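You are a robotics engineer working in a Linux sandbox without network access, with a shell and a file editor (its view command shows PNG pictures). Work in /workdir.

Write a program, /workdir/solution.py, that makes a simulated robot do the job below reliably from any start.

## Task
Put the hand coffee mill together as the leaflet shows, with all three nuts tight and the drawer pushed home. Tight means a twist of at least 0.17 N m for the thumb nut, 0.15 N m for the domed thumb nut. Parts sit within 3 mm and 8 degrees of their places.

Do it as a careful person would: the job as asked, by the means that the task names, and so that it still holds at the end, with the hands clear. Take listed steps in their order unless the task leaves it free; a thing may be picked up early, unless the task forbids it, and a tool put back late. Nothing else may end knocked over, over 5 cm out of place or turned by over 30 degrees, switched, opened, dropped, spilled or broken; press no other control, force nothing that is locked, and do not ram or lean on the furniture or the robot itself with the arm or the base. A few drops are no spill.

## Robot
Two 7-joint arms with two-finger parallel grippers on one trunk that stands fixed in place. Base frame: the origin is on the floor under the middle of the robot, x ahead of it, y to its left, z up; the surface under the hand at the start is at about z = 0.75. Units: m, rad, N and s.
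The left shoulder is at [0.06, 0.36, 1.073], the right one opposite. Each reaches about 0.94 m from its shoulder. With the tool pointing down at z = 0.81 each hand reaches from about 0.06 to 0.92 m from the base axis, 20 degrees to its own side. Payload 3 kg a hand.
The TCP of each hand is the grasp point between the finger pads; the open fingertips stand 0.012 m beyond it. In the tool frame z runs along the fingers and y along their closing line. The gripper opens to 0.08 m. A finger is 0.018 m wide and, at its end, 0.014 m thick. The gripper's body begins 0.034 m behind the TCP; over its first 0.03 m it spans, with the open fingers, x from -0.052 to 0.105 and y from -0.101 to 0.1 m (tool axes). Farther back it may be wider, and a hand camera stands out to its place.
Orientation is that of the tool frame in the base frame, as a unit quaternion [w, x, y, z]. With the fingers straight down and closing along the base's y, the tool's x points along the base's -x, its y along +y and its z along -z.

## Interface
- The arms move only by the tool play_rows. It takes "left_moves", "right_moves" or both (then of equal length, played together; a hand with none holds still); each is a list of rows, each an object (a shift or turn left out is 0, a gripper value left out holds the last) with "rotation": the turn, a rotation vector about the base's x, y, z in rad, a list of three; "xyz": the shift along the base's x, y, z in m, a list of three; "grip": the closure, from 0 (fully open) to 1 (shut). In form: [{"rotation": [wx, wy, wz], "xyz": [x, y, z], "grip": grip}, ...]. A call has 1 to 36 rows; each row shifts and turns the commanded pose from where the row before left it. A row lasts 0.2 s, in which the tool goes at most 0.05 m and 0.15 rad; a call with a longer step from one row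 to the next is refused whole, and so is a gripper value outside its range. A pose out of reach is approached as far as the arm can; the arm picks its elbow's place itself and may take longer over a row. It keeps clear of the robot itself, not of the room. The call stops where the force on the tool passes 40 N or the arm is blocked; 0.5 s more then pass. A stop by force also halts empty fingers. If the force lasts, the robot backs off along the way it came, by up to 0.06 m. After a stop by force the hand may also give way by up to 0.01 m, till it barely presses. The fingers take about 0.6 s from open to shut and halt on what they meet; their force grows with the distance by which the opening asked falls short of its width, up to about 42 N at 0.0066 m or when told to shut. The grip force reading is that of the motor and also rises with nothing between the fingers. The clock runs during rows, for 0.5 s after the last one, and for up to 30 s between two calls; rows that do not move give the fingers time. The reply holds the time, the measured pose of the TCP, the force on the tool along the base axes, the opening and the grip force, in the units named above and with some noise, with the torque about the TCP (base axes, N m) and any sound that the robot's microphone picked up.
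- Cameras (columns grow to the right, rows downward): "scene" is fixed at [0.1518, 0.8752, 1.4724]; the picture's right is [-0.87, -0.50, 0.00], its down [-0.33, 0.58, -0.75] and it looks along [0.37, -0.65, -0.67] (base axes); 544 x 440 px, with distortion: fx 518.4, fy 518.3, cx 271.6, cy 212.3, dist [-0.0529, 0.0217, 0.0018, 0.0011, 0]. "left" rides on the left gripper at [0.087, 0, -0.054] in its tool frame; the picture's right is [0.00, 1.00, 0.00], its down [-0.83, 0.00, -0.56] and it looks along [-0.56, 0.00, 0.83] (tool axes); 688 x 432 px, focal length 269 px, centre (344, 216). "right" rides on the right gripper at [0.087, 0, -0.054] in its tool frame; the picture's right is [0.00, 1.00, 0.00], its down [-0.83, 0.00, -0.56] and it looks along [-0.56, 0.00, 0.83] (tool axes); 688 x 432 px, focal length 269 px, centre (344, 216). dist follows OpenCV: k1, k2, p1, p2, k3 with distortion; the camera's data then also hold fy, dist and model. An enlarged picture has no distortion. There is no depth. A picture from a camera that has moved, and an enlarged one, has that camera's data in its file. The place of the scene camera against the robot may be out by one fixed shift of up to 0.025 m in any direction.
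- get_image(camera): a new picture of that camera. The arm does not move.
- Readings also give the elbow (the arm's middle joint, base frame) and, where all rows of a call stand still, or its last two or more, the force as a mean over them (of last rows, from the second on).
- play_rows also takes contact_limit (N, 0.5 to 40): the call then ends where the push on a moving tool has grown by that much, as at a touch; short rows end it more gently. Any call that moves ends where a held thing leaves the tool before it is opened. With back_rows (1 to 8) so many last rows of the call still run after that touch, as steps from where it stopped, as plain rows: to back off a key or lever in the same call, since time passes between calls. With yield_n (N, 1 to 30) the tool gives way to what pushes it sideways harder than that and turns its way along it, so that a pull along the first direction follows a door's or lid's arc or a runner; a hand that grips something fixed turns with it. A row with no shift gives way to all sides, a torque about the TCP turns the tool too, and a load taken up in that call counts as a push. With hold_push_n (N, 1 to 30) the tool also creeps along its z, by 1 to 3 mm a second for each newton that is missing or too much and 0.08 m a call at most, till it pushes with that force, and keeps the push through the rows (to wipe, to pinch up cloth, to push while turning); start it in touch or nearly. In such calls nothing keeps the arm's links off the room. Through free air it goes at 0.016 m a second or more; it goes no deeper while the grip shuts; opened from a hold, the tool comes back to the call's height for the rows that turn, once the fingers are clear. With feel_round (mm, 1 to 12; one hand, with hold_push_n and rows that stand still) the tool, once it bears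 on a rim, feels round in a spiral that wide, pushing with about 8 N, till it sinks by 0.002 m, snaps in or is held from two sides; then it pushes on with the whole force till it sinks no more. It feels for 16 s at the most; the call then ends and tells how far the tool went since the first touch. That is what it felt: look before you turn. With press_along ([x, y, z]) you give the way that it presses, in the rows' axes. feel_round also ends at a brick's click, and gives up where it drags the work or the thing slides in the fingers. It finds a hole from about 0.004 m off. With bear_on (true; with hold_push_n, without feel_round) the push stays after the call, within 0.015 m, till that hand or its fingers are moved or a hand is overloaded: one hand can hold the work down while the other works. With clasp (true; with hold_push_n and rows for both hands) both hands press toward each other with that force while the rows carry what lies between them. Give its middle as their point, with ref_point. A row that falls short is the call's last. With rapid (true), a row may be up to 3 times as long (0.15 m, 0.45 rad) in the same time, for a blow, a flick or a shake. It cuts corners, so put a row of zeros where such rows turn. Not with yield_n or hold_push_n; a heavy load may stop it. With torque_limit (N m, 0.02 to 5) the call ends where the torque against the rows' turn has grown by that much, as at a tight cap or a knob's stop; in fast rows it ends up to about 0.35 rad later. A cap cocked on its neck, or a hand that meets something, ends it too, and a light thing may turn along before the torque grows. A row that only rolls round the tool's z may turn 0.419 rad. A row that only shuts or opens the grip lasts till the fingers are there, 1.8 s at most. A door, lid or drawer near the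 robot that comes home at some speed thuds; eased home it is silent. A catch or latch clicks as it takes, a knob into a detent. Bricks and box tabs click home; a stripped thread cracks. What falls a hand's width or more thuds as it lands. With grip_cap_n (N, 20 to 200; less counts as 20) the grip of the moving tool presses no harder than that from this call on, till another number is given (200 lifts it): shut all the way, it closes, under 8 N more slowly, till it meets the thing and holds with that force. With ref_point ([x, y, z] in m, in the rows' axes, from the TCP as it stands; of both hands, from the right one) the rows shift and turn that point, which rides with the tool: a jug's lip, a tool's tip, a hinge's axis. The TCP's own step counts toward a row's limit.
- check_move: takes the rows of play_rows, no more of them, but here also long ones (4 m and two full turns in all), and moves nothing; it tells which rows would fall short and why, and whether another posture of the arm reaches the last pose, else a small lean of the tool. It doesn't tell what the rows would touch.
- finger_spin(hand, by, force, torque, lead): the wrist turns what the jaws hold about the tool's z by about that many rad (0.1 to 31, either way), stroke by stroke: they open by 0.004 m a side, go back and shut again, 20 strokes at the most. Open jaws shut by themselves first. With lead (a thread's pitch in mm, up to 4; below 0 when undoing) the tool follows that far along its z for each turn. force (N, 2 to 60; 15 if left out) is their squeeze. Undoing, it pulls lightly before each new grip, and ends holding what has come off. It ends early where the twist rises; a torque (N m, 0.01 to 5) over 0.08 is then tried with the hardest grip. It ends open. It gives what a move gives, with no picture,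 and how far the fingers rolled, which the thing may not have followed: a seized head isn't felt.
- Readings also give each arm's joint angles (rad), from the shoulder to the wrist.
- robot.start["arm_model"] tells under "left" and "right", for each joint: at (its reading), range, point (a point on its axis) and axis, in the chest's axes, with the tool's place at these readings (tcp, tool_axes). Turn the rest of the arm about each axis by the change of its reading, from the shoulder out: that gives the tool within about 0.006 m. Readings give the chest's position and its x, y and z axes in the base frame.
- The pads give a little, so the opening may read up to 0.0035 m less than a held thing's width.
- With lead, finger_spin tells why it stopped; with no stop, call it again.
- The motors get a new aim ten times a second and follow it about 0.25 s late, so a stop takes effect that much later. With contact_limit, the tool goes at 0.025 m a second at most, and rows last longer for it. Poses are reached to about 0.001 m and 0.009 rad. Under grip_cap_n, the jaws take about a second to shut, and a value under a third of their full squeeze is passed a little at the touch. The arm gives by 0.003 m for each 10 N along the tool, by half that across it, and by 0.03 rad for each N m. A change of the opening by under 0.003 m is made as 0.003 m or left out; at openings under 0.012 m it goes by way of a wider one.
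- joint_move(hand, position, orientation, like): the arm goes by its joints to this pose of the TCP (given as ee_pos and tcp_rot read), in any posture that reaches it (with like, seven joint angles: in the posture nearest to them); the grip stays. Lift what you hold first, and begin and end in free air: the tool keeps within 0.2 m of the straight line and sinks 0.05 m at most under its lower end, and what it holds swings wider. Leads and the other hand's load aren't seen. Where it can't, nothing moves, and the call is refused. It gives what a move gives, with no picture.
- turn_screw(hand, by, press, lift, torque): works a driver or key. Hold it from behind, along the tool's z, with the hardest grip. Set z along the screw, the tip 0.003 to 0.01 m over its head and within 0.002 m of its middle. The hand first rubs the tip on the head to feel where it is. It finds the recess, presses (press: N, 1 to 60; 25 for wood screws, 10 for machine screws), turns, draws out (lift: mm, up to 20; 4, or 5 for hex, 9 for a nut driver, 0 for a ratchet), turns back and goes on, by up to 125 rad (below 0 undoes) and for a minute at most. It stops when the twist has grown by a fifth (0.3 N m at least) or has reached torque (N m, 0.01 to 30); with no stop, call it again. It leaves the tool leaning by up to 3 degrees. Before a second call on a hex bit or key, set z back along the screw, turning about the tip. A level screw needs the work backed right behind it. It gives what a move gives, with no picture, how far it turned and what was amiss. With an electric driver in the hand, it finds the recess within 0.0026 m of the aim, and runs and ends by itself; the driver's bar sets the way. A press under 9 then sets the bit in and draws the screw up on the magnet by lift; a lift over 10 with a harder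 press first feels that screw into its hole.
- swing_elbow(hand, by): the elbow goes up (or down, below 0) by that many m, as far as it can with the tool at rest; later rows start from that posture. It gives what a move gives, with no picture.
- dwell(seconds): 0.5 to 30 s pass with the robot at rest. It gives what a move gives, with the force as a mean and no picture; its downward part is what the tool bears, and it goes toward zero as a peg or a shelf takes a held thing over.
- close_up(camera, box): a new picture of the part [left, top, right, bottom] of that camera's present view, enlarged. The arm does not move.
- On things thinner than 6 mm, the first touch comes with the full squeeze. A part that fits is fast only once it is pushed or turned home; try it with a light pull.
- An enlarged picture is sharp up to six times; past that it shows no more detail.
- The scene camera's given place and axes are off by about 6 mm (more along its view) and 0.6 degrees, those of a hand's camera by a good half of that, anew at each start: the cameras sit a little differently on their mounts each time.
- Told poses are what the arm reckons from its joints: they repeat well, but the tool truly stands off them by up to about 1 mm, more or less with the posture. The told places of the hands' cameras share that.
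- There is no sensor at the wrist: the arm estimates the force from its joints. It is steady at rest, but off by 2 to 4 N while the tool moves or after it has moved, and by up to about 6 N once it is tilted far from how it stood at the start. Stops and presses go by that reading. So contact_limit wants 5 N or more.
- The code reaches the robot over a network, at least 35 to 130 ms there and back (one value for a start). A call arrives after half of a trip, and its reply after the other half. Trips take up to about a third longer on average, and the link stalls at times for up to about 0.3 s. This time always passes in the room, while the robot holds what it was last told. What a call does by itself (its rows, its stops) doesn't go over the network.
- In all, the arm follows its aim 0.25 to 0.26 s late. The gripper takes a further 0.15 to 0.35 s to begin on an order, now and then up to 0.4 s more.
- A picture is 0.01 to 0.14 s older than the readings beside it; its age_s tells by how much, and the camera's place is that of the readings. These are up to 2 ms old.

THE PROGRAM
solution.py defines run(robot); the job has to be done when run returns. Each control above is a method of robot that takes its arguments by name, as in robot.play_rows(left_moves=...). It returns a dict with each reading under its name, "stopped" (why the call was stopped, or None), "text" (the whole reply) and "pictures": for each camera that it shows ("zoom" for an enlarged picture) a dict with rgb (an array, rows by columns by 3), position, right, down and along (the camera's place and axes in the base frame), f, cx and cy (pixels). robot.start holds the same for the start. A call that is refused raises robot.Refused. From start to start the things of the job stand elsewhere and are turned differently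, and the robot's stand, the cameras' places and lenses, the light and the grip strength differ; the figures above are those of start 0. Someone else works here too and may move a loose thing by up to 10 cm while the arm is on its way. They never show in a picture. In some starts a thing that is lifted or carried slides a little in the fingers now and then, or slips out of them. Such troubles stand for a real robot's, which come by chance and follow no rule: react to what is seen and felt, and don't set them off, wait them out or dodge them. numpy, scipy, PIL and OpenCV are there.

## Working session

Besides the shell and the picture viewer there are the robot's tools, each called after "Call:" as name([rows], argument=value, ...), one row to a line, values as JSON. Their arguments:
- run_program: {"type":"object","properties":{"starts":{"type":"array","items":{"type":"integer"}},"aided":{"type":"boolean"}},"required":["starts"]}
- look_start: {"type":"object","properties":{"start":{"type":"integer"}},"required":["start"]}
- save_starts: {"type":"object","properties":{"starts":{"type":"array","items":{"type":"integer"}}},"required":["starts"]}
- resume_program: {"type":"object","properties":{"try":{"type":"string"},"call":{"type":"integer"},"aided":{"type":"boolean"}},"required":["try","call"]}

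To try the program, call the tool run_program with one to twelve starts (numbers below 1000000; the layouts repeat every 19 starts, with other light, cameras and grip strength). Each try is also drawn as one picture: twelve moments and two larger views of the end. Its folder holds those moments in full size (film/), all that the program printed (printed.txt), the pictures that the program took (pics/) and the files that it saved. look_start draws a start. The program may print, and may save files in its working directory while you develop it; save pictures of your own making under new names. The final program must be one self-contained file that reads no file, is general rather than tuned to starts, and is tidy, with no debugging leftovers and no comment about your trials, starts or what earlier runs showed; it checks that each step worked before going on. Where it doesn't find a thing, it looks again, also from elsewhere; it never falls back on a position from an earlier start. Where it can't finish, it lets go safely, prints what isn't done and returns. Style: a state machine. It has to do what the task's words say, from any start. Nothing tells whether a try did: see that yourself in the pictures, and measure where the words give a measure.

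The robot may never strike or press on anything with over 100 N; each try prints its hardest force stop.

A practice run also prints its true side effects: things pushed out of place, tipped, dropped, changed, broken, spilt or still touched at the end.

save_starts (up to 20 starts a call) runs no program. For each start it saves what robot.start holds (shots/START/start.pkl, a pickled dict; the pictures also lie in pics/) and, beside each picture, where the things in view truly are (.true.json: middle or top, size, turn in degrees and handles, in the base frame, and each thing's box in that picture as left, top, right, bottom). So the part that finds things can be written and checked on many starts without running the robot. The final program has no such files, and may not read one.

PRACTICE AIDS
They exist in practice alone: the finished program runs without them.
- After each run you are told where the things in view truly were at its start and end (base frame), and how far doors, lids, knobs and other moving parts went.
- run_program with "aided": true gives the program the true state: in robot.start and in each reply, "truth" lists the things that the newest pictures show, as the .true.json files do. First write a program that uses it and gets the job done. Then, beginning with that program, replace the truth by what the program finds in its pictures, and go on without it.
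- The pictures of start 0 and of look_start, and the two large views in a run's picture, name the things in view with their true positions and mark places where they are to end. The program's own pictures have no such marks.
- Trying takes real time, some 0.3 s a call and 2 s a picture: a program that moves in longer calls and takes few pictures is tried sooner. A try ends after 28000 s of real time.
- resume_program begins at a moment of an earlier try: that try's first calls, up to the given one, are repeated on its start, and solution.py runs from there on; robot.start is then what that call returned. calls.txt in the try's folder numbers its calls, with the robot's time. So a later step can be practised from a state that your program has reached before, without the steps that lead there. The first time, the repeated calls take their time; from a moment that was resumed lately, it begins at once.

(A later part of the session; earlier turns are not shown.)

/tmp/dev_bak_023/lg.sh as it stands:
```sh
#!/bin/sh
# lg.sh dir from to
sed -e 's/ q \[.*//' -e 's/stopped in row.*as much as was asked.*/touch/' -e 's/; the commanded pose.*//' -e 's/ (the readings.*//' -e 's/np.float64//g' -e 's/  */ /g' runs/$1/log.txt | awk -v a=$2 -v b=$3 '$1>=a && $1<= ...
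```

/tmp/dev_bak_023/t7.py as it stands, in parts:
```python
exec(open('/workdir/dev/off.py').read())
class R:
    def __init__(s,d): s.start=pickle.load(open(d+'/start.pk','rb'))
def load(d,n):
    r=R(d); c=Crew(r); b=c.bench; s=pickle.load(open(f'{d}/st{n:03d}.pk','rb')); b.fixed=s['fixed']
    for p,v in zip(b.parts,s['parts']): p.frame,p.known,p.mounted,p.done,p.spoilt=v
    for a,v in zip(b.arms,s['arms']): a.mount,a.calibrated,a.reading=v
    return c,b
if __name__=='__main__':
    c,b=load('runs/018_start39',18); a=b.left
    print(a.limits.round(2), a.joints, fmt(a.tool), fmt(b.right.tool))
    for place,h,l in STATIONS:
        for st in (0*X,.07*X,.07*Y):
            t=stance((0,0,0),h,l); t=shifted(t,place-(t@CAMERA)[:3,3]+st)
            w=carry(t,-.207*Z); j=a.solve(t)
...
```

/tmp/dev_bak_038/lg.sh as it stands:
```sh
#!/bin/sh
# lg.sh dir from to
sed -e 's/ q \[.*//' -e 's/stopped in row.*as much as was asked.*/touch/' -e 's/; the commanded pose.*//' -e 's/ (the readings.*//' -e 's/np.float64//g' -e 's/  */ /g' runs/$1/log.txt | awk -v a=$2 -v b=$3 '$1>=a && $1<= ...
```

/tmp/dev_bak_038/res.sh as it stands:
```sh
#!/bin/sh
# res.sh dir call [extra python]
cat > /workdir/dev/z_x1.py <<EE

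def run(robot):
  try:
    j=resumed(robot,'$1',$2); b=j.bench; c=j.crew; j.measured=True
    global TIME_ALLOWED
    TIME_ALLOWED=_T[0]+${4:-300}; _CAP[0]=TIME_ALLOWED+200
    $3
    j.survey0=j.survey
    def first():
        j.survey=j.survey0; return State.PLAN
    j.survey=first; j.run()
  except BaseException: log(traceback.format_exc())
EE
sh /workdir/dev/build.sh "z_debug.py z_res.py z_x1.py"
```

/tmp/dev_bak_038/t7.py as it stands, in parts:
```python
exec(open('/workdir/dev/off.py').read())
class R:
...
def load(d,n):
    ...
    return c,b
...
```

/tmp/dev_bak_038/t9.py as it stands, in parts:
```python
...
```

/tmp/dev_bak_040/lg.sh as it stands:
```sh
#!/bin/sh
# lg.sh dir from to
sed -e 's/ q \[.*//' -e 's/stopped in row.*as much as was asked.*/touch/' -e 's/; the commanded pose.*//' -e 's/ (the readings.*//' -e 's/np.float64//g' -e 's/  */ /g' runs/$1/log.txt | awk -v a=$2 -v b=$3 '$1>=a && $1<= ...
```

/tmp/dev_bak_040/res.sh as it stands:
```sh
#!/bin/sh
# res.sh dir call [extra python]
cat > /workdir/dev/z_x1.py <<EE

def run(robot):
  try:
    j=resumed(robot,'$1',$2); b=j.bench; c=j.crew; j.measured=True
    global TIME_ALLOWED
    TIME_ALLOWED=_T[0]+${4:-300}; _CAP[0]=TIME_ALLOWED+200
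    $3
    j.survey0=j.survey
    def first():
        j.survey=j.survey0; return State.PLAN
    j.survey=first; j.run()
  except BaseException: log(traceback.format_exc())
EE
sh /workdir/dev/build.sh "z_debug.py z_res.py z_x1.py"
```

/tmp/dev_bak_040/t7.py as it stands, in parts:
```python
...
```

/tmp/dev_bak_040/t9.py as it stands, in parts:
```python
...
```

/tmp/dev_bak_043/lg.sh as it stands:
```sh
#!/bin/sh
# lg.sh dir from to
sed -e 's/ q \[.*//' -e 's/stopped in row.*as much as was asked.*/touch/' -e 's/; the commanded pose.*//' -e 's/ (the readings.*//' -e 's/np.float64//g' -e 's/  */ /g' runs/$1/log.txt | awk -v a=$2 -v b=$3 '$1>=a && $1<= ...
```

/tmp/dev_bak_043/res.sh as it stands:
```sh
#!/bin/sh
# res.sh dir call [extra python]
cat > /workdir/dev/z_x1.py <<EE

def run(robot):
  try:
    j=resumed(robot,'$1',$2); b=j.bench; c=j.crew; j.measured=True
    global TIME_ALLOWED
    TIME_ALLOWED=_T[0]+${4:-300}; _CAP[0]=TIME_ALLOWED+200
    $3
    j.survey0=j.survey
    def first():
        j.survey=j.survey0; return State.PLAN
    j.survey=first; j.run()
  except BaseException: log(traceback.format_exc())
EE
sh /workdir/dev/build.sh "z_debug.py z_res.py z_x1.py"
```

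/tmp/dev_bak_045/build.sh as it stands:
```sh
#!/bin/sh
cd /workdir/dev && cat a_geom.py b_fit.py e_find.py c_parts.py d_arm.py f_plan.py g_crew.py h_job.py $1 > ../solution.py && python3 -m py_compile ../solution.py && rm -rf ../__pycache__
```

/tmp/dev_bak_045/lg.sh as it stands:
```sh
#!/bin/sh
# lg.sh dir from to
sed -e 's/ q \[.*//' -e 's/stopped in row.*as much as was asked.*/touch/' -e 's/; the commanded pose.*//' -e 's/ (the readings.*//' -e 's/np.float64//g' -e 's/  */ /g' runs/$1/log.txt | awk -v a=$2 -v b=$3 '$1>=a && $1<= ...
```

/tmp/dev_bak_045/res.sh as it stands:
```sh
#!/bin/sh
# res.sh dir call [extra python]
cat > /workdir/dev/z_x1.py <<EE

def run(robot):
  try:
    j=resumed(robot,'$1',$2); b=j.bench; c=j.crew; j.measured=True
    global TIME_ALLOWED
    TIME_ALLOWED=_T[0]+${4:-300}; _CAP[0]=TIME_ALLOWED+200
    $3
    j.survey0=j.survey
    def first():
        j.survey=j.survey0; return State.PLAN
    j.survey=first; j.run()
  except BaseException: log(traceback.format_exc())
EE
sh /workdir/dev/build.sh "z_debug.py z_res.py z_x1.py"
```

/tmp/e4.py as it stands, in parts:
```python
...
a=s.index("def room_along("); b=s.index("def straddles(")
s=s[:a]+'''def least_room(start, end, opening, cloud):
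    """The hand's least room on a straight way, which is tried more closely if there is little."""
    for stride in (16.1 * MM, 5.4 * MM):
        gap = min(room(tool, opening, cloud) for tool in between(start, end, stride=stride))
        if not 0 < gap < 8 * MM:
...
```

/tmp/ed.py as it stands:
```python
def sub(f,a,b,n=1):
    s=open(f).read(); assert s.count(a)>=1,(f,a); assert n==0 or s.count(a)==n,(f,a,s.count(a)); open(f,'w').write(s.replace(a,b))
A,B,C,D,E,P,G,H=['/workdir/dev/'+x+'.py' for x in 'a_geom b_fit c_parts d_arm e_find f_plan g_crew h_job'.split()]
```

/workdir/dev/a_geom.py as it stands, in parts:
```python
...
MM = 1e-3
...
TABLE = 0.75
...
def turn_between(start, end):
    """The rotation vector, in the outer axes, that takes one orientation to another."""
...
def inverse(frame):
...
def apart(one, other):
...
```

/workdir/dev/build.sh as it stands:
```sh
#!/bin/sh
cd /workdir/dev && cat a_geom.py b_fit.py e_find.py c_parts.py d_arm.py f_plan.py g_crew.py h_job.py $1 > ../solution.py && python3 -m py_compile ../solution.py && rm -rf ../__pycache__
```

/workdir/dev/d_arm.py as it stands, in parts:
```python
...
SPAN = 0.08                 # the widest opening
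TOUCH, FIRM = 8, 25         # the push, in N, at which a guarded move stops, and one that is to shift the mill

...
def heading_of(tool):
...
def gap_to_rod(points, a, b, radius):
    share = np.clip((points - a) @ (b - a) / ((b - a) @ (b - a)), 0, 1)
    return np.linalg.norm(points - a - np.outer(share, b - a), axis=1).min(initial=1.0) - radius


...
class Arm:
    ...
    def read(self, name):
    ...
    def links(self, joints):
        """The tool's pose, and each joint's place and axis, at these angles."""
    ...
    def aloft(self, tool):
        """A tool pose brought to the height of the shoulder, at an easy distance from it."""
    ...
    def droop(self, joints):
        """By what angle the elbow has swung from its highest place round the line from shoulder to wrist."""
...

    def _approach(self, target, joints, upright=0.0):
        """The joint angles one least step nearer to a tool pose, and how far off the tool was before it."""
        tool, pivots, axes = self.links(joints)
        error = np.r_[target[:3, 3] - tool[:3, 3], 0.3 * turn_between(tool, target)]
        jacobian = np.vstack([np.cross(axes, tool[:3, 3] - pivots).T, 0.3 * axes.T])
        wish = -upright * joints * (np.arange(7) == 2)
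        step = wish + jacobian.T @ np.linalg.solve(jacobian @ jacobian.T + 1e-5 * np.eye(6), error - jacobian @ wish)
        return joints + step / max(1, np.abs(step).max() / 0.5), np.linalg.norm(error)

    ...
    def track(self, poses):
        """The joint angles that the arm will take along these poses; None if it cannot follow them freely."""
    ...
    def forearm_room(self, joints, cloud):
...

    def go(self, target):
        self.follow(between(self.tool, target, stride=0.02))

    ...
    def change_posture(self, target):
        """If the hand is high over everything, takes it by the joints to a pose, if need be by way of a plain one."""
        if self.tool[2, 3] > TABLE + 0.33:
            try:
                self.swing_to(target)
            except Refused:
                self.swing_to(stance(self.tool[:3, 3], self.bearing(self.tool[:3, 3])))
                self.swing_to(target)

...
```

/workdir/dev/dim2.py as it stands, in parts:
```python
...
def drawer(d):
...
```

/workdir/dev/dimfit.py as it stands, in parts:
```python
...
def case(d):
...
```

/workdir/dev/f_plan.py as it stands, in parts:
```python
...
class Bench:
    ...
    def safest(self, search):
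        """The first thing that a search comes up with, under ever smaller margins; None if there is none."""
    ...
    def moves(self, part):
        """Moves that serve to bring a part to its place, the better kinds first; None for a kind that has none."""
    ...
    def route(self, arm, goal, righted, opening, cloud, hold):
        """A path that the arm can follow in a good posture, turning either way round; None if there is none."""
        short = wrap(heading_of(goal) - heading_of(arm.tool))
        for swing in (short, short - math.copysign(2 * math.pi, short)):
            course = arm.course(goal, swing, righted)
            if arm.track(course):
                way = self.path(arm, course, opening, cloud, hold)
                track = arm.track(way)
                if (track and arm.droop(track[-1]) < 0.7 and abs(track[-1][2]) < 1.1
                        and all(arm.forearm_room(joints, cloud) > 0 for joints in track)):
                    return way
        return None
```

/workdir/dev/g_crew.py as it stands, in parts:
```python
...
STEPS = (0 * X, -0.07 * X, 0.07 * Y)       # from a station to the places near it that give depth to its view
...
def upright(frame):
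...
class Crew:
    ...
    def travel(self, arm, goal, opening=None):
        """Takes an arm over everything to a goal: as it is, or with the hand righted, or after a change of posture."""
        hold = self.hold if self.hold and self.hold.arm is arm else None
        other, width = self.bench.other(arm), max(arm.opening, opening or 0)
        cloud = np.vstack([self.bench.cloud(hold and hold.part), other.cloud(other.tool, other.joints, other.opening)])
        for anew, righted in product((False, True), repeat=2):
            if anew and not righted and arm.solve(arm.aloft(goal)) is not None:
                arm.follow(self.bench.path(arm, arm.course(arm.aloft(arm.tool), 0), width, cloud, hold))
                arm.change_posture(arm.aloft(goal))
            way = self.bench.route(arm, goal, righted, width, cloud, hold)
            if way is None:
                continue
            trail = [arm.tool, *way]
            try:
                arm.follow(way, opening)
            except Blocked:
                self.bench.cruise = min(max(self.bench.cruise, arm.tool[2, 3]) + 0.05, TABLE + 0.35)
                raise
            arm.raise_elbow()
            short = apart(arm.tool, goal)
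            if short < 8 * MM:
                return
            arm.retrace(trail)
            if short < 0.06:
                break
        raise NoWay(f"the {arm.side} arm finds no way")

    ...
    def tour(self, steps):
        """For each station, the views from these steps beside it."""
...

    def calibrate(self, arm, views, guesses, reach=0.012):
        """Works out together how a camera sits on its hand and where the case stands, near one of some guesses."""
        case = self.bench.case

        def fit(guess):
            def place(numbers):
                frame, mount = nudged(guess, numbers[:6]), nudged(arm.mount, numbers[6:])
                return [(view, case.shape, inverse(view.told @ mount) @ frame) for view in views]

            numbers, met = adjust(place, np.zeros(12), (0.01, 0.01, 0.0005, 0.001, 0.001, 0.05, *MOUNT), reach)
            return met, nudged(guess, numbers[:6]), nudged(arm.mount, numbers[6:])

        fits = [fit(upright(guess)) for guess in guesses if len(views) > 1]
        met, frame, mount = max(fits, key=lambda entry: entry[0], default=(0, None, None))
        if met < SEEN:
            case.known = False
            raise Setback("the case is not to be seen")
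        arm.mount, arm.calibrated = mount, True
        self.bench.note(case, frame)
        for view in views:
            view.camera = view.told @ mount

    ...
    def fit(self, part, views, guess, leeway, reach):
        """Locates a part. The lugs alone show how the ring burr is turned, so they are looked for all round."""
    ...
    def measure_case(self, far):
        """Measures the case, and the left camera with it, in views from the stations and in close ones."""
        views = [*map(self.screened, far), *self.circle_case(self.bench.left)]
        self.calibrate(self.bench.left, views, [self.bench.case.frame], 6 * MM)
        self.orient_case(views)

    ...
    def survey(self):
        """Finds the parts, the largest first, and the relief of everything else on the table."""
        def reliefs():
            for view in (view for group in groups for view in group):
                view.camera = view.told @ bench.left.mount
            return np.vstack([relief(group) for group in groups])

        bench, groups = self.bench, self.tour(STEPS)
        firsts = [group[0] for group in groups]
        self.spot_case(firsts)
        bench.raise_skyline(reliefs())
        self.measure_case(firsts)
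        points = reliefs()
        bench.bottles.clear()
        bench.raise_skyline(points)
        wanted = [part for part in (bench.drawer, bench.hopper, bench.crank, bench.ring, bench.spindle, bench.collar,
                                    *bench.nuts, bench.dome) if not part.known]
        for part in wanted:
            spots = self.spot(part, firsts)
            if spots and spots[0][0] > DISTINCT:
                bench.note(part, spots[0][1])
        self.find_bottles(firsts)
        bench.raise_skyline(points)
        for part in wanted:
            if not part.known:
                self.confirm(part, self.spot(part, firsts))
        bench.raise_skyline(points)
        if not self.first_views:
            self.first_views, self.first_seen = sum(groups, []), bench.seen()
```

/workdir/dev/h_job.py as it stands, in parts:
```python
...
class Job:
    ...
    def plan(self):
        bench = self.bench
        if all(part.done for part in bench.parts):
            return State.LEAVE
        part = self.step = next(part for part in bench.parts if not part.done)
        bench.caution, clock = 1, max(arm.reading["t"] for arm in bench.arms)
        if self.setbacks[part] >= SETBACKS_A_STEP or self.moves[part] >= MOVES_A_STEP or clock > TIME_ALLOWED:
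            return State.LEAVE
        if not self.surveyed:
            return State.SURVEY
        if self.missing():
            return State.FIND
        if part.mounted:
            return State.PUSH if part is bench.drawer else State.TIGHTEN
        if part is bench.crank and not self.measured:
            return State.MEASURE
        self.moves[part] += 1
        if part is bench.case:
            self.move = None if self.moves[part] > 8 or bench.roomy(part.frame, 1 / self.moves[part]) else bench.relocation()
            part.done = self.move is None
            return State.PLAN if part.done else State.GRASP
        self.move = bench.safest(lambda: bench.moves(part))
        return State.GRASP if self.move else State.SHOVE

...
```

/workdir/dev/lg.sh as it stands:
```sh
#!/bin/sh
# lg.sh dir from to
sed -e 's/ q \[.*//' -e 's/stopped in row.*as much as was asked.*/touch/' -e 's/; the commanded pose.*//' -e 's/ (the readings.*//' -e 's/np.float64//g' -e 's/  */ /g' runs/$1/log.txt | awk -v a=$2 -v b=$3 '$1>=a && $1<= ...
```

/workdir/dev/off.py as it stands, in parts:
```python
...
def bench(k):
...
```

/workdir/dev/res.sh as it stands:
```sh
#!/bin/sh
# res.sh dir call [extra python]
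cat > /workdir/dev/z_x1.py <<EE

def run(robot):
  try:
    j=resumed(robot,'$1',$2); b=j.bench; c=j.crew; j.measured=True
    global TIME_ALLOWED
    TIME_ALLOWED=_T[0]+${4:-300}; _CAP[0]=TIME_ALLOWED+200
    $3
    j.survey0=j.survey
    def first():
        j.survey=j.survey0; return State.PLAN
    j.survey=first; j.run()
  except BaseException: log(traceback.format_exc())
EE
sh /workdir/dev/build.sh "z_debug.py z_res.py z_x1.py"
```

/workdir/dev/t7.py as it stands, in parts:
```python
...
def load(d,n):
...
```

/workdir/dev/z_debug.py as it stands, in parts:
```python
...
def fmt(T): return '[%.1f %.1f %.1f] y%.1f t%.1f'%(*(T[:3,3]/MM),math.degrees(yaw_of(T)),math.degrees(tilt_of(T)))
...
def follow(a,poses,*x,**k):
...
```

```bash
cd /workdir; cat > /tmp/e1.py <<'EE'
exec(open('/tmp/ed.py').read())
sub(G,'''    def calibrate(self, arm, views, guesses, reach=0.012):''','''    def calibrate(self, arm, views, guesses):''')
sub(G,'''        def fit(guess):
            def place(numbers):''','''        def fit(guess, reach):
            def place(numbers):''')
sub(G,'''fits = [fit(upright(guess)) for guess in guesses if len(views) > 1]''','''fits = [fit(upright(guess), reach * MM) for guess in guesses for reach in (6, 12, 24) if len(views) > 1]''')
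sub(G,'''self.calibrate(self.bench.left, views, [self.bench.case.frame], 6 * MM)''','''self.calibrate(self.bench.left, views, [self.bench.case.frame])''')
sub(G,'''        bench, groups = self.bench, self.tour(STEPS)
''','''        bench = self.bench
        if not self.first_views:
            bench.left.mount, bench.left.calibrated = np.eye(4), False
        groups = self.tour(STEPS)
''')
sub(G,'''                arm.change_posture(arm.aloft(goal))
''','''                arm.hoist(HIGH_UP + 0.02)
                arm.change_posture(arm.aloft(goal))
''')
sub(D,'''/ ((b - a) @ (b - a)), 0, 1)''','''/ ((b - a) @ (b - a) + 1e-12), 0, 1)''')
sub(D,'''        if self.tool[2, 3] > TABLE + 0.33:''','''        if self.tool[2, 3] > HIGH_UP:''')
sub(D,'''TOUCH, FIRM = 8, 25 ''','''HIGH_UP = TABLE + 0.33      # the height from which on a hand may swing freely
TOUCH, FIRM = 8, 25 ''')
sub(D,'''    def go(self, target):''','''    def hoist(self, height):
        """Takes the TCP straight up by the shoulder and the elbow alone, which it can with the wrist at a limit."""
        joints, poses = self.joints, []
        start = self.links(joints)[0]
        for rise in np.arange(0, height - self.tool[2, 3], 0.015):
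            tool, pivots, axes = self.links(joints)
            jacobian = np.cross(axes, tool[:3, 3] - pivots).T * (np.arange(7) < 4)
            joints = joints + np.linalg.pinv(jacobian) @ ((start - tool)[:3, 3] + Z * (rise + 0.015))
            poses.append(self.links(joints)[0] @ inverse(start) @ self.tool)
        self.follow(poses)

    def go(self, target):''')
sub(D,'''    def _approach(self''','''    def comfortable(self, joints):
        """Whether the elbow is up, and the wrist has not flipped over to where it has little range."""
        return self.droop(joints) < 0.7 and abs(joints[2]) < 1.1 and not (abs(joints[4]) > 1.9 and joints[5] < 0)

    def _approach(self''')
sub(P,'''                if (track and arm.droop(track[-1]) < 0.7 and abs(track[-1][2]) < 1.1
                        and all(arm.forearm_room(joints, cloud) > 0 for joints in track)):''','''                if track and arm.comfortable(track[-1]) and all(arm.forearm_room(joints, cloud) > 0 for joints in track):''')
EE
python3 /tmp/e1.py; sh dev/build.sh z_debug.py; cat dev/off.py | head -20
cat > dev/t48.py <<'EE'
exec(open('/workdir/dev/t7.py').read().split("if __name__")[0])
c,b=load('runs/046_start135',551); a=b.left
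print(a.joints,fmt(a.tool))
def fol(poses,*x,**k):
    P=[a.tool,*poses]
    for p,q in zip(P,P[1:]): print(fmt(q),round(apart(p,q),3),round(np.linalg.norm(turn_between(p,q)),3))
    t=a.track(poses); print(t and t[-1].round(2))
a.follow=fol; a.hoist(HIGH_UP+.02); a.hoist(.5)
EE
OMP_NUM_THREADS=1 python3 dev/t48.py
```

```text
import sys,time,pickle; sys.path.insert(0,'/workdir/dev'); import sv,lay
for f in 'a_geom b_fit e_find c_parts d_arm f_plan g_crew h_job'.split(): exec(compile(open(f'/workdir/dev/{f}.py').read(),f,'exec'))
NM={'mill case':'case','burr spindle':'spindle','ring burr':'ring','hopper':'hopper','thumb nut':'nut','thrust collar':'collar','crank':'crank','domed thumb nut':'dome','grounds drawer':'drawer'}
def tp(t): n=NM[t['name']]; return pose(t['centre'][:2]+[TABLE],yaw=math.radians(t['yaw']))@pose({'crank':(-.0438,0,0),'drawer':(0,-.0447,0)}.get(n,(0,0,0)))
def fmt(T): return '[%.1f %.1f %.1f] yaw %.1f tilt %.2f'%(*(T[:3,3]/MM),math.degrees(yaw_of(T)),math.degrees(tilt_of(T)))
class R0:
    def __init__(s,k): s.start=pickle.load(open(f'/workdir/shots/{k}/start.pkl','rb'))
def bench(k):
    r=R0(k); b=Bench(Arm(r,'left'),Arm(r,'right')); T=lay.truth(k); nuts=list(b.nuts); fx=[]
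    for t in T:
        n=NM.get(t['name'])
        if n:
            p=(nuts.pop(0) if nuts else b.case) if n=="nut" else getattr(b,n)
            if not p.known: p.frame=tp(t); p.known=True
        elif 'syrup' in t['name']:
            fx.append(carry(pose(t['centre'][:2]+[TABLE],yaw=math.radians(t['yaw'])),Shape(2).box((-25,25),(-25,25),(0,105)).box((-10,10),(-10,10),(105,132)).cloud))
            if 'vanilla' in t['name']: sh=np.array(t['centre'])-(.628,-.165,.816)
    L=([np.array(t['centre']) for t in T if 'leaflet' in t['name']]+[np.array((.91,.33,0))])[0]-sh
    for y0,y1,x0 in((L[1]-.21,L[1]+.21,L[0]-.0965),(-.6,-.185,.82)):
        fx.append(np.array([(x0+s*.12,y,TABLE+s*.265) for s in np.arange(0,1,.02) for y in np.arange(y0,y1,.006)])+sh)
[-0.374  0.318  0.436  2.217 -2.838 -0.578  1.534] [450.9 262.8 894.8] yaw 99.9 tilt 162.44
[450.5 262.8 909.6] yaw 98.7 tilt 162.94 0.015 0.041
[450.5 262.7 924.6] yaw 97.4 tilt 163.18 0.015 0.043
[450.5 262.7 939.7] yaw 96.3 tilt 163.11 0.015 0.045
[450.5 262.7 954.7] yaw 95.2 tilt 162.68 0.015 0.046
[450.4 262.6 969.7] yaw 94.2 tilt 161.87 0.015 0.047
[450.4 262.6 984.8] yaw 93.3 tilt 160.71 0.015 0.047
[450.4 262.6 999.8] yaw 92.5 tilt 159.25 0.015 0.047
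[450.4 262.6 1014.8] yaw 91.8 tilt 157.54 0.015 0.047
[450.3 262.5 1029.9] yaw 91.2 tilt 155.63 0.015 0.047
[450.3 262.5 1044.9] yaw 90.8 tilt 153.58 0.015 0.046
[450.3 262.5 1059.9] yaw 90.4 tilt 151.44 0.015 0.045
[450.3 262.5 1074.9] yaw 90.1 tilt 149.23 0.015 0.044
[450.2 262.5 1089.9] yaw 89.9 tilt 147.00 0.015 0.043
[450.2 262.5 1105.0] yaw 89.7 tilt 144.75 0.015 0.042
[-0.33 -0.41  0.46  2.33 -2.85 -0.58  1.54]
[-0.37  0.32  0.44  2.22 -2.84 -0.58  1.53]
```

```bash
cd /workdir; grep -n "SETBACK" runs/046_start128/log.txt runs/046_start134/log.txt runs/046_start133/log.txt | cut -c1-220; grep -n "40 N\|blocked" runs/046_start134/log.txt | cut -c1-300
```

```text
runs/046_start128/log.txt:86: 222.8 c138   SETBACK the ring burr will not go in
runs/046_start128/log.txt:202: 523.5 c336   SETBACK the part slipped out of the fingers
runs/046_start134/log.txt:62: 172.2 c107   SETBACK the ring burr has begun to slide in the fingers
runs/046_start134/log.txt:67: 173.8 c108   SETBACK the part slipped out of the fingers
runs/046_start133/log.txt:169: 437.8 c283   SETBACK the part slipped out of the fingers
runs/046_start133/log.txt:185: 474.4 c302   SETBACK the part slipped out of the fingers
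runs/046_start133/log.txt:201: 589.6 c343   SETBACK no hand could take it as it lay
runs/046_start133/log.txt:240: 815.8 c421   SETBACK the part slipped out of the fingers
runs/046_start133/log.txt:412:1423.0 c778   SETBACK the part slipped out of the fingers
91: 246.8 c144    call play_rows 1.1s stopped in row 3 (left hand): the force on the tool passed its limit at 40 N (the readings are from after the stop); the commanded pose is now the measured one  q [0.01, 0.58, -0.04, 1.84, 1.22, 0.82, 1.01]
```

```bash
cd /workdir; sh dev/lg.sh 046_start128 175 290 200; echo; sed -n 55,112p runs/046_start134/log.txt | sed -e 's/stopped in row.*as much as was asked.*/touch/' | cut -c1-200
```

```text
 178.9 c113 feel short -1.3 F [0.6, -1.8, 0.2] side [ 0.2 0.1 -1.2]
 178.9 c114 fit d017 match ring met 0.79 d [-0. -0.4 0. ] [-0.5 0. 0.3] rel [0.2 -0.4 89.8] y179.8 t0.5
 178.9 c115 fit d018 sight_case case met 0.84 d [-0.1 -0.1 0.2] [ 0. 0. -0.] [664.2 356.2 750.8] y-30.3 t0.0
 182.7 c118 feel short 5.9 F [0.6, -1.6, -0.5] side [-0.6 0.4 5.9]
 192.5 c119 call play_rows 9.8s stopped in row 2 (left hand): it sank and bears again, or is held from two sides
 192.5 c119 wriggle short 4.2 F [1.0, -1.7, 0.6] side [1.4 2.7 4.2]
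 193.4 c121 fit d019 match ring met 0.79 d [-1.1 -0.8 1.2] [-0.6 0.7 -0. ] rel [-0.2 -1.4 91.4] y180.0 t1.1
 193.4 c122 fit d020 sight_case case met 0.81 d [ 0.5 1. -0.4] [-0. 0. -0.5] [664.7 357.3 750.4] y-30.8 t0.0
 197.4 c125 feel short 5.6 F [1.1, -2.5, 2.4] side [-0.2 0.2 5.6]
 208.5 c126 call play_rows 11.1s stopped in row 2 (left hand): it sank and bears again, or is held from two sides
 208.5 c126 wriggle short 5.4 F [1.6, 1.9, 1.0] side [-7.1 3.9 5.4]
 209.6 c128 fit d021 match ring met 0.79 d [ 0.2 -0.1 0.3] [0.7 0.3 0.3] rel [1.5 -1.5 90.9] y179.9 t0.5
 209.6 c129 fit d022 sight_case case met 0.80 d [-3.1 1.5 0.2] [ 0. -0. -1.3] [661.6 358.8 750.7] y-32.0 t0.0
 210.9 c131 fit d023 match ring met 0.81 d [-0.3 0.3 0.1] [ 0.1 0.1 -0. ] rel [-0.3 -0.0 90.5] y-179.8 t0.6
 210.9 c132 fit d024 sight_case case met 0.84 d [-0.3 0.1 -0.1] [ 0. 0. -0.] [661.3 358.8 750.6] y-32.0 t0.0
 215.8 c136 feel short 5.5 F [1.2, -2.2, 2.2] side [ 0.3 -0.5 5.5]
 222.0 c137 call play_rows 6.2s stopped in row 2 (left hand): it sank and bears again, or is held from two sides
 222.0 c137 wriggle short 5.3 F [1.4, -1.3, 0.9] side [-2.6 1.8 5.3]
 222.8 c138 SETBACK the ring burr will not go in
 222.8 c138 RECOVER ring burr
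 224.3 c139 CARRY ring burr
 228.0 c140 SET_DOWN ring burr
 228.0 c141 fit d025 match ring met 0.79 d [ 0.4 -0.9 0.6] [-0.5 0.2 0.1] [499.2 539.5 764.8] y-179.9 t1.2
 232.3 c145 feel short 1.9 F [0.5, -1.7, 2.3] side [0.5 0. 1.9]
 233.8 c146 grip 56.2 0.1
 235.0 c148 fit d026 match ring met 0.69 d [0.1 0.6 0.9] [-0. -0. 3.6] [500.2 541.6 750.9] y-176.3 t0.0
 235.0 c148 fit d027 match ring met 0.78 d [0. 0. 0.] [-0. -0. 0.3] [500.2 541.6 751.0] y165.3 t0.0
 235.0 c148 PLAN ring burr
 235.0 c148 move left ring burr at [500.2 541.6 751.0] y165.3 t0.0 h1.3>1.0 lean 0.80>0.80 fit cpu 1.2
 235.0 c148 GRASP ring burr
 241.7 c150 fit d028 match ring met 0.75 d [-1.2 1.2 -0.2] [ 0. 0. -0.1] [499.0 542.7 750.8] y165.1 t0.0
 244.5 c152 feel short 0.5 F [-0.8, 0.5, -0.4] side [ 0.4 -0. 0.5]
 248.3 c156 grip 46.4 37.9
 249.3 c158 fit d029 match ring met 0.75 d [0.1 0.1 0.1] [-0. -0.2 -0. ] [499.4 543.0 770.8] y165.1 t0.3
 249.3 c158 CARRY ring burr
 253.3 c159 SEAT ring burr
 253.3 c160 fit d030 match ring met 0.74 d [ 0.7 0.3 -1.2] [ 0.1 -0.8 -0.6] rel [0.4 0.7 177.5] y179.5 t0.8
 253.3 c161 fit d031 sight_case case met 0.86 d [-2.5 3.5 0.3] [-0. 0. 0.6] [658.8 362.4 750.9] y-31.4 t0.0
 253.3 c162 square d032 [0.64, 0.59, 0.55, 0.61] True [-0.3 -0.3 154.8] y71.8 t0.0
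 255.1 c164 fit d033 match ring met 0.75 d [-0. -0.1 -0. ] [ 0.1 0.3 -0.1] rel [-0.6 -0.4 177.7] y-179.7 t0.3
 255.1 c165 fit d034 sight_case case met 0.85 d [ 0.4 -0.1 -0.1] [-0. 0. 0.] [659.2 362.2 750.8] y-31.4 t0.0
 255.1 c166 square d035 [0.69, 0.67, 0.58, 0.65] True [-0.4 -0.3 154.8] y72.8 t0.0
 262.4 c170 feel short -0.6 F [-0.4, 0.2, -2.9] side [-0.2 -0.3 -0.6]
 262.4 c171 fit d036 match ring met 0.74 d [ 0.2 -0.1 -0.1] [-0.2 -0.2 0.8] rel [-0.3 -0.4 90.4] y-179.2 t0.2
 262.4 c172 fit d037 sight_case case met 0.93 d [-0.4 -0. -0.1] [-0. -0. -0.1] [658.8 362.2 750.7] y-31.5 t0.0
 267.0 c176 feel short 1.0 F [-0.1, -0.9, 1.8] side [ 0.5 -0.2 1. ]
 269.0 c177 grip 56.6 0.0
 271.7 c179 CHECK ring burr
 271.7 c180 fit d038 sight_case case met 0.84 d [-0.3 -0. -0.7] [0. 0. 0.1] [658.6 362.2 750.0] y-31.4 t0.0
 271.7 c181 fit d039 match ring met 0.85 d [ 0.5 -0.4 0.8] [-0.1 0.2 2.1] rel [0.7 -0.1 67.8] y-177.7 t0.2
 271.7 c181 PLAN ring burr
 271.7 c181 move left hopper at [621.9 715.4 750.4] y170.5 t0.0 h-1.2>-0.8 lean 0.90>0.90 fit cpu 3.2
 271.7 c181 GRASP hopper
 280.8 c183 call swing_elbow 0.9s None 
 280.8 c184 fit d040 match hopper met 0.76 d [-0.2 -1.5 0.3] [-0. -0. -0.] [621.7 713.9 750.7] y170.5 t0.0
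 283.2 c186 feel short -0.1 F [0.0, -2.6, 2.2] side [-0.9 -0.1 -0. ]
 286.6 c190 grip 21.7 38.1
 287.6 c192 fit d041 match hopper met 0.76 d [ 0.9 -0. 0.3] [-0.2 -0.1 0.1] [622.0 714.4 771.5] y170.5 t0.1
 287.6 c192 CARRY hopper

 153.2 c96   move left ring burr at [504.6 415.2 749.8] y16.1 t0.0 h1.9>2.2 lean 0.80>0.80 fit cpu 0.7
 153.2 c96 GRASP ring burr
 164.2 c99    fit d012 match ring met 0.74 d [ 0.6  0.7 -0.2] [0.  0.  0.1] [505.3 415.9 749.7] y16.2 t0.1
 167.0 c101    feel short -0.3 F [-1.6, 0.1, 3.0] side [ 0.4  0.4 -0.3]
 171.2 c105    grip 46.6 42.1
 172.2 c107    fit d013 match ring met 0.25 d [-0.2 -1.5 -0.5] [ 0.6  0.5 -0.3] [505.1 414.4 769.7] y15.8 t0.8
 172.2 c107    fit d014 match ring met 0.63 d [-3.3  0.3 -6.7] [4.1 1.4 1.1] [502.0 416.1 749.6] y17.2 t4.4
 172.2 c107   SETBACK the ring burr has begun to slide in the fingers
 172.2 c107 RECOVER ring burr
 172.2 c107 CARRY ring burr
 173.8 c108    call play_rows 1.6s stopped in row 1 (left hand): the held thing left the tool; the commanded pose is now the measured one  q [-0.24, 0.36, -0.1, 2.41, 1.22, 0.92, 0.47]
 173.8 c108    travel: the part slipped out of the fingers from [504.8 415.3 806.4] y-73.8 t134.0 h1.85 [-0.24, 0.38, -0.1, 2.41, 1.22, 0.91, 0.46] to [503.9 418.3 820.8] y-73.9 t129.6 h1.85 now [504.
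 173.8 c108   SETBACK the part slipped out of the fingers
 173.8 c108 RECOVER ring burr
 173.8 c108 PLAN ring burr
 173.8 c108 FIND ring burr
 180.8 c112    make_out d015 ring burr met 0.72 ev 613 [501.9 416.0 751.7] y17.2 t4.4 -> [502.3 413.6 750.0] y19.3 t0.4
 201.1 c116    make_out d016 ring burr met 0.76 ev 708 [502.3 413.6 750.0] y19.3 t0.4 -> [502.6 413.7 749.5] y19.4 t0.2
 201.1 c116 PLAN ring burr
 201.1 c116   move left ring burr at [502.6 413.7 749.5] y19.4 t0.2 h1.6>2.0 lean 0.80>0.80 fit cpu 0.8
 201.1 c116 GRASP ring burr
 221.6 c118    fit d017 match ring met 0.70 d [0.1 0.1 0.4] [ 0.   0.  -0.2] [502.6 413.8 749.9] y19.2 t0.2
 224.4 c120    feel short -0.3 F [-1.8, -1.5, -0.6] side [-0.3  0.  -0.3]
 228.3 c124    grip 45.1 42.4
 229.3 c126    fit d018 match ring met 0.69 d [-0.   0.3  0.4] [0.6 0.5 0. ] [502.8 414.1 769.9] y19.3 t0.6
 229.3 c126 CARRY ring burr
 233.4 c127 SEAT ring burr
 233.4 c128    fit d019 match ring met 0.73 d [ 0.3 -0.1 -6.3] [-0.8 -0.6 -0.8] rel [-0.8 0.7 172.4] y179.4 t0.8
 233.4 c129    fit d020 sight_case case met 0.88 d [-0.  -0.   0.1] [ 0.  0. -0.] [731.5 296.9 749.9] y-143.3 t0.0
 233.4 c130    square d021 [0.64, 0.63, 0.62, 0.61] True [0.0 -0.4 154.8] y107.1 t0.0
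 235.1 c132    fit d022 match ring met 0.73 d [-0.  -0.3  0.3] [-0.1  0.1  0.1] rel [0.5 -0.9 177.6] y179.9 t0.5
 235.1 c133    fit d023 sight_case case met 0.86 d [-0.1  0.1  0.3] [-0.  0.  0.] [731.4 297.0 750.2] y-143.3 t0.0
 235.1 c134    square d024 [0.65, 0.64, 0.6, 0.65] True [-0.0 -0.3 154.8] y110.3 t0.0
 242.7 c138    feel short 0.6 F [-2.9, -2.2, -0.2] side [0.5 0.2 0.6]
 242.7 c139    fit d025 match ring met 0.75 d [-0.1  0.6 -0.4] [ 0.4  0.1 -0.2] rel [-0.9 -0.8 91.2] y179.6 t0.5
 242.7 c140    fit d026 sight_case case met 0.91 d [-0.   0.2 -0.1] [ 0. -0.  0.] [731.4 297.2 750.1] y-143.2 t0.0
 246.8 c144    call play_rows 1.1s stopped in row 3 (left hand): the force on the tool passed its limit at 40 N (the readings are from after the stop); the commanded pose is now the measured one  q [0
 246.8 c144    feel short 19.5 F [-3.1, -0.8, -2.0] side [-0.5 -0.3 19.5]
 265.0 c145    wriggle short -0.2 F [-5.1, 1.1, 9.0] side [-3.1  2.4 -0.2]
 266.8 c146    grip 55.7 0.0
 269.4 c148 CHECK ring burr
 269.4 c149    fit d027 sight_case case met 0.84 d [-3.4  2.   0.1] [ 0.   0.  -1.5] [728.0 299.1 750.2] y-144.7 t0.0
 269.4 c150    fit d028 match ring met 0.86 d [ 0.2 -0.2  0.6] [0.7 0.4 1. ] rel [0.0 0.3 66.4] y178.9 t0.8
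 269.4 c150 PLAN ring burr
 269.4 c150   move left hopper at [658.5 554.4 749.9] y92.8 t0.1 h-1.8>-2.0 lean 0.90>0.90 fit cpu 3.6
 269.4 c150 GRASP hopper
 283.2 c153    fit d029 match hopper met 0.82 d [0.  0.1 0.2] [-0.   0.  -0.1] [658.5 554.5 750.1] y92.7 t0.1
 285.8 c155    feel short 0.5 F [1.2, 2.0, -0.1] side [-0.1 -0.6  0.5]
 289.4 c159    grip 21.1 41.9
 290.4 c161    fit d030 match hopper met 0.85 d [ 0.1  0.3 -0. ] [ 0.   0.1 -0.1] [658.5 554.8 769.7] y92.6 t0.2
 290.4 c161 CARRY hopper
 294.4 c162 SEAT hopper
 294.4 c163    fit d031 match hopper met 0.85 d [0.1 0.4 0.3] [0.  0.1 0.1] rel [-0.1 0.0 178.7] y-134.8 t0.3
 294.4 c164    fit d032 sight_case case met 0.88 d [-0.3  0.4 -0. ] [-0.   0.   0.1] [727.7 299.5 750.2] y-144.7 t0.0
 294.4 c165    square d033 [0.78, 0.71, 0.74, 0.72] False [0.1 -0.4 154.7] y110.3 t0.0
 299.3 c169    feel short -0.5 F [-1.0, 3.1, -0.3] side [-0.2  0.5 -0.5]
 299.3 c170    fit d034 match hopper met 0.86 d [ 0.3 -0.6  0.2] [-0.1 -0.1  0. ] rel [0.2 -0.2 146.8] y-134.9 t0.2
 299.3 c171    fit d035 sight_case case met 0.89 d [ 0.   0.1 -0.1] [-0.  0. -0.] [727.7 299.6 750.1] y-144.7 t0.0
```

```bash
cd /workdir; export OMP_NUM_THREADS=1; (timeout 570 python3 dev/t9.py 0 1 2 3 4 5 6 7 8 > /tmp/t9a.txt 2>&1 &) ; timeout 570 python3 dev/t9.py 9 10 11 12 13 14 15 16 17 18 > /tmp/t9b.txt 2>&1; sleep 5; cat /tmp/t9a.txt /tmp/t9b.txt | cut -c1-260
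```

```text
    case : left case [622.0 269.0 750.0] yaw -2.0 -> [592.0 269.0 750.0] yaw -2.0
    spindle : left domed nut [756.0 195.0 750.0] yaw 28.0 -> [460.0 540.0 750.0] yaw 28.0
    carry domed nut detour top 132
    ring burr : left ring burr [444.0 287.0 750.0] yaw -62.0 -> [640.0 60.0 750.0] yaw -62.0
    carry ring burr detour top 54
    carry drawer straight top 21
The mill is put together.
== 0: 823 s, 200 calls, 135 pics, 0 jm, 8 se, cpu 60 {'views left': 4, ('things', 'domed nut', 'TIGHTEN', 'left'): 0, 'views right': 4}
    case : left case [762.0 296.0 750.0] yaw -173.0 -> [732.0 296.0 750.0] yaw -158.0
    carry drawer detour top 124
The mill is put together.
== 1: 762 s, 163 calls, 111 pics, 0 jm, 2 se, cpu 35 {'views left': 4, ('things', 'ring burr', 'SEAT', 'left'): 1, ('things', 'domed nut', 'TIGHTEN', 'left'): 0}
    drawer : right drawer [812.4 -92.6 750.0] yaw -55.0 -> [463.4 -45.6 750.0] yaw -55.0
    carry drawer straight top 54
    carry drawer detour top 101
The mill is put together.
== 2: 848 s, 176 calls, 115 pics, 2 jm, 5 se, cpu 26 {'views left': 4, ('things', 'ring burr', 'SEAT', 'left'): 1, ('things', 'domed nut', 'TIGHTEN', 'left'): 0, 'views right': 4}
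    case : left case [664.0 262.0 750.0] yaw -85.0 -> [634.0 232.0 750.0] yaw -55.0
    carry drawer straight top 21
The mill is put together.
== 3: 827 s, 179 calls, 130 pics, 1 jm, 7 se, cpu 62 {'views left': 4, ('things', 'ring burr', 'SEAT', 'left'): 1, ('things', 'domed nut', 'TIGHTEN', 'left'): 0, 'views right': 4}
    case : left case [695.0 293.0 750.0] yaw 57.0 -> [665.0 263.0 750.0] yaw -18.0
    carry drawer straight top 21
The mill is put together.
== 4: 794 s, 176 calls, 127 pics, 1 jm, 6 se, cpu 46 {'views left': 4, ('things', 'ring burr', 'SEAT', 'left'): 1, ('things', 'domed nut', 'TIGHTEN', 'left'): 0, 'views right': 4}
    case : left case [617.0 328.0 750.0] yaw 152.0 -> [587.0 328.0 750.0] yaw -178.0
    crank : left crank [614.4 -48.4 750.0] yaw 22.0 -> [339.4 -56.4 750.0] yaw 22.0
    drawer : left drawer [607.7 150.3 750.0] yaw 131.0 -> [613.7 109.3 750.0] yaw 131.0
    carry drawer straight top 17
    carry drawer straight top 196
The mill is put together.
== 5: 812 s, 187 calls, 122 pics, 2 jm, 2 se, cpu 44 {'views left': 4, ('things', 'ring burr', 'SEAT', 'left'): 1, ('things', 'domed nut', 'TIGHTEN', 'left'): 0}
    case : left case [637.0 263.0 750.0] yaw 174.0 -> [637.0 263.0 750.0] yaw -171.0
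    drawer : left drawer [318.5 141.7 750.0] yaw -57.0 -> [404.3 122.5 750.0] yaw 33.0
    carry drawer straight top 14
    carry drawer detour top 180
The mill is put together.
== 6: 800 s, 184 calls, 118 pics, 1 jm, 9 se, cpu 44 {'views left': 4, ('things', 'ring burr', 'SEAT', 'left'): 1, ('things', 'domed nut', 'TIGHTEN', 'left'): 0}
    case : left domed nut [662.0 425.0 750.0] yaw 1.0 -> [380.0 460.0 750.0] yaw 1.0
    case : left case [664.0 305.0 750.0] yaw -91.0 -> [634.0 305.0 750.0] yaw -16.0
    first thumb nut : right crank [559.5 148.4 750.0] yaw 14.0 -> [337.5 169.4 750.0] yaw 14.0
    carry drawer straight top 76
The mill is put together.
== 7: 861 s, 204 calls, 135 pics, 0 jm, 11 se, cpu 105 {'views left': 4, ('things', 'ring burr', 'SEAT', 'left'): 1, 'views right': 4, ('things', 'domed nut', 'TIGHTEN', 'left'): 0}
    case : left case [723.0 198.0 750.0] yaw 180.0 -> [693.0 228.0 750.0] yaw -150.0
    carry drawer detour top 101
The mill is put together.
== 9: 844 s, 164 calls, 111 pics, 0 jm, 2 se, cpu 50 {'views left': 4, ('things', 'ring burr', 'SEAT', 'left'): 1, ('things', 'domed nut', 'TIGHTEN', 'left'): 0}
    case : left case [477.0 320.0 750.0] yaw 66.0 -> [477.0 320.0 750.0] yaw 21.0
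  JM with load drawer right
    carry drawer straight top 327
The mill is put together.
== 10: 806 s, 175 calls, 127 pics, 1 jm, 5 se, cpu 39 {'views left': 4, ('things', 'ring burr', 'SEAT', 'left'): 1, ('things', 'domed nut', 'TIGHTEN', 'left'): 0, 'views right': 4}
    drawer : left drawer [563.0 -54.5 750.0] yaw -28.0 -> [439.0 -99.5 750.0] yaw -28.0
    carry drawer straight top 17
    carry drawer straight top 21
The mill is put together.
== 11: 827 s, 180 calls, 133 pics, 1 jm, 6 se, cpu 28 {'views left': 4, ('things', 'ring burr', 'SEAT', 'left'): 1, ('arm', 'domed nut', 'TIGHTEN', 'left'): 12, ('things', 'domed nut', 'TIGHTEN', 'left'): 0, 'views right': 4}
    case : left case [674.0 265.0 750.0] yaw -91.0 -> [674.0 295.0 750.0] yaw -16.0
    crank : left crank [605.6 148.6 750.0] yaw -174.0 -> [483.5 144.6 750.0] yaw -174.0
    carry drawer straight top 21
The mill is put together.
== 12: 807 s, 187 calls, 131 pics, 0 jm, 8 se, cpu 51 {'views left': 4, ('things', 'ring burr', 'SEAT', 'left'): 1, ('things', 'domed nut', 'TIGHTEN', 'left'): 0, 'views right': 4}
    case : left case [662.0 209.0 750.0] yaw -88.0 -> [662.0 209.0 750.0] yaw -58.0
    carry drawer straight top 21
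The mill is put together.
== 13: 887 s, 179 calls, 130 pics, 0 jm, 10 se, cpu 42 {'views left': 4, ('things', 'ring burr', 'SEAT', 'left'): 1, 'views right': 4, ('things', 'domed nut', 'TIGHTEN', 'left'): 0}
    case : left case [663.0 360.0 750.0] yaw -90.0 -> [663.0 360.0 750.0] yaw -30.0
    carry drawer straight top 28
The mill is put together.
== 14: 792 s, 171 calls, 123 pics, 1 jm, 4 se, cpu 47 {'views left': 4, ('things', 'ring burr', 'SEAT', 'left'): 1, ('things', 'domed nut', 'TIGHTEN', 'left'): 0}
    case : left case [500.0 75.0 750.0] yaw 10.0 -> [500.0 75.0 750.0] yaw -35.0
    drawer : left drawer [760.8 58.8 750.0] yaw -156.0 -> [655.5 224.7 750.0] yaw -96.0
    carry drawer straight top 17
    carry drawer detour top 141
The mill is put together.
== 15: 808 s, 191 calls, 134 pics, 2 jm, 5 se, cpu 43 {'views left': 4, ('things', 'ring burr', 'SEAT', 'left'): 1, ('things', 'domed nut', 'TIGHTEN', 'left'): 0, 'views right': 4}
    case : left case [653.0 303.0 750.0] yaw 76.0 -> [623.0 273.0 750.0] yaw 1.0
    crank : left crank [489.3 301.6 750.0] yaw 109.0 -> [434.3 398.6 750.0] yaw 109.0
    drawer : left drawer [493.5 112.9 750.0] yaw 115.0 -> [480.5 98.9 750.0] yaw 115.0
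    carry drawer straight top 17
    carry drawer straight top 76
The mill is put together.
== 16: 859 s, 201 calls, 135 pics, 1 jm, 8 se, cpu 59 {'views left': 4, ('things', 'ring burr', 'SEAT', 'left'): 1, ('things', 'domed nut', 'TIGHTEN', 'left'): 0, 'views right': 4}
    case : left case [660.0 402.0 750.0] yaw -85.0 -> [600.0 372.0 750.0] yaw -55.0
    carry drawer straight top 21
The mill is put together.
== 17: 830 s, 175 calls, 130 pics, 1 jm, 3 se, cpu 40 {'views left': 4, ('things', 'ring burr', 'SEAT', 'left'): 1, ('things', 'domed nut', 'TIGHTEN', 'left'): 0, 'views right': 4}
    case : left case [696.0 193.0 750.0] yaw 180.0 -> [696.0 193.0 750.0] yaw -165.0
    crank : right crank [798.8 -5.7 750.0] yaw -61.0 -> [438.8 158.3 750.0] yaw -61.0
    drawer : left drawer [581.8 -48.9 750.0] yaw -48.0 -> [506.8 -49.9 750.0] yaw -48.0
    carry drawer straight top 17
    carry drawer detour top 101
The mill is put together.
== 18: 856 s, 197 calls, 126 pics, 1 jm, 7 se, cpu 59 {'views left': 4, ('things', 'ring burr', 'SEAT', 'left'): 1, 'views right': 4, ('things', 'domed nut', 'TIGHTEN', 'left'): 0}
```

```bash
cd /workdir; cat > dev/t49.py <<'EE'
exec(open('/workdir/dev/t7.py').read().split("if __name__")[0])
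c,b=load('runs/046_start135',533); m=b.safest(lambda:b.moves(b.drawer)); print(m.hold.arm.side,m.hold.width,heading_of(b.drawer.frame@m.hold.grip)); print(np.round(m.hold.grip,5).tolist())
EE
OMP_NUM_THREADS=1 python3 dev/t49.py; sed -n 548,552p runs/046_start135/calls.txt | cut -c1-160
```

```text
left 0.0048 0.6176234148002129
[[-2e-05, -1.0, -5e-05, 0.0376], [-0.9546, -0.0, 0.29789, 0.01798], [-0.29789, 5e-05, -0.9546, 0.03583], [0.0, 0.0, 0.0, 1.0]]
548 968.3 s close_up
549 972.5 s play_rows
550 975.4 s play_rows
551 976.6 s play_rows
552 977.6 s play_rows
```

```bash
cd /workdir; sh dev/res.sh 046_start135 550 "g=np.array([[-2e-05, -1.0, -5e-05, 0.0376], [-0.9546, -0.0, 0.29789, 0.01798], [-0.29789, 5e-05, -0.9546, 0.03583], [0.0, 0.0, 0.0, 1.0]]); g[:3,:3]=Rotation.from_matrix(g[:3,:3]).as_matrix(); c.hold=Hold(b.left,b.drawer,g,0.0048); j.move=Move(c.hold,b.entries(b.drawer)[0],True); j.plan0=j.plan; j.plan=lambda:(setattr(j,'plan',j.plan0),State.CARRY)[1]" 300; tail -15 solution.py | cut -c1-200
```

```text
    _T[0]=max(a.reading['t'] for a in b.arms); _C[0]=n
    j.step=next(p for p in b.parts if not p.done)
    return j

def run(robot):
  try:
    j=resumed(robot,'046_start135',550); b=j.bench; c=j.crew; j.measured=True
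    global TIME_ALLOWED
    TIME_ALLOWED=_T[0]+300; _CAP[0]=TIME_ALLOWED+200
    g=np.array([[-2e-05, -1.0, -5e-05, 0.0376], [-0.9546, -0.0, 0.29789, 0.01798], [-0.29789, 5e-05, -0.9546, 0.03583], [0.0, 0.0, 0.0, 1.0]]); g[:3,:3]=Rotation.from_matrix(g[:3,:3]).as_matrix(); c.h
    j.survey0=j.survey
    def first():
        j.survey=j.survey0; return State.PLAN
    j.survey=first; j.run()
  except BaseException: log(traceback.format_exc())
```

Call:
resume_program(try="046_start135", call=550)

```text
start 135: the program ran to its end; ended at 1019 s after 50 calls; force stops 0; side effects: none; picture: runs/047_start135/film.png
truly, at the start (base frame, m): mill case middle [0.657, 0.207, 0.802], turned -170.0 degrees; burr spindle middle [0.522, 0.325, 0.808], turned -53.0 degrees; ring burr middle [0.606, 0.409, 0.765], turned 15.0 degrees; hopper middle [0.667, 0.592, 0.777], turned 137.0 degrees; thrust collar middle [0.682, 0.371, 0.754], turned 58.0 degrees; crank middle [0.429, 0.275, 0.769], turned -64.0 degrees; grounds drawer middle [0.849, -0.067, 0.771], turned -55.0 degrees; thumb nut middle [0.673, 0.05, 0.759], turned 152.0 degrees; thumb nut middle [0.471, 0.05, 0.759], turned 157.0 degrees; domed thumb nut middle [0.604, -0.068, 0.76], turned 22.0 degrees; mint syrup middle [0.558, -0.24, 0.816], turned -87.0 degrees; vanilla syrup middle [0.628, -0.165, 0.816], turned -84.0 degrees
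truly, at the end (base frame, m): mill case middle [0.656, 0.204, 0.802], turned -170.0 degrees; burr spindle middle [0.655, 0.204, 0.862], turned 95.0 degrees; ring burr middle [0.656, 0.203, 0.832], turned 10.0 degrees; hopper middle [0.656, 0.204, 0.864], turned 55.0 degrees; thrust collar middle [0.655, 0.204, 0.895], turned -21.0 degrees; crank middle [0.612, 0.195, 0.918], turned -168.0 degrees; grounds drawer middle [0.515, 0.242, 0.771], turned -169.0 degrees; thumb nut middle [0.703, 0.271, 0.85], turned -35.0 degrees; thumb nut middle [0.609, 0.137, 0.85], turned 89.0 degrees; domed thumb nut middle [0.655, 0.204, 0.919], turned 45.0 degrees
drawer: joint_move was refused: it found no way there; nothing moved
drawer: joint_move was refused: it found no way there; nothing moved
drawer: joint_move was refused: it found no way there; nothing moved
drawer: joint_move was refused: it found no way there; nothing moved
drawer: joint_move was refused: it found no way there; nothing moved
drawer: joint_move was refused: it found no way there; nothing moved
drawer: joint_move was refused: it found no way there; nothing moved
drawer: joint_move was refused: it found no way there; nothing moved
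drawer: joint_move was refused: it found no way there; nothing moved
drawer: joint_move was refused: it found no way there; nothing moved
drawer: joint_move was refused: it found no way there; nothing moved
drawer: joint_move was refused: it found no way there; nothing moved
drawer: joint_move was refused: it found no way there; nothing moved
drawer: joint_move was refused: it found no way there; nothing moved
Not done: drawer.
```

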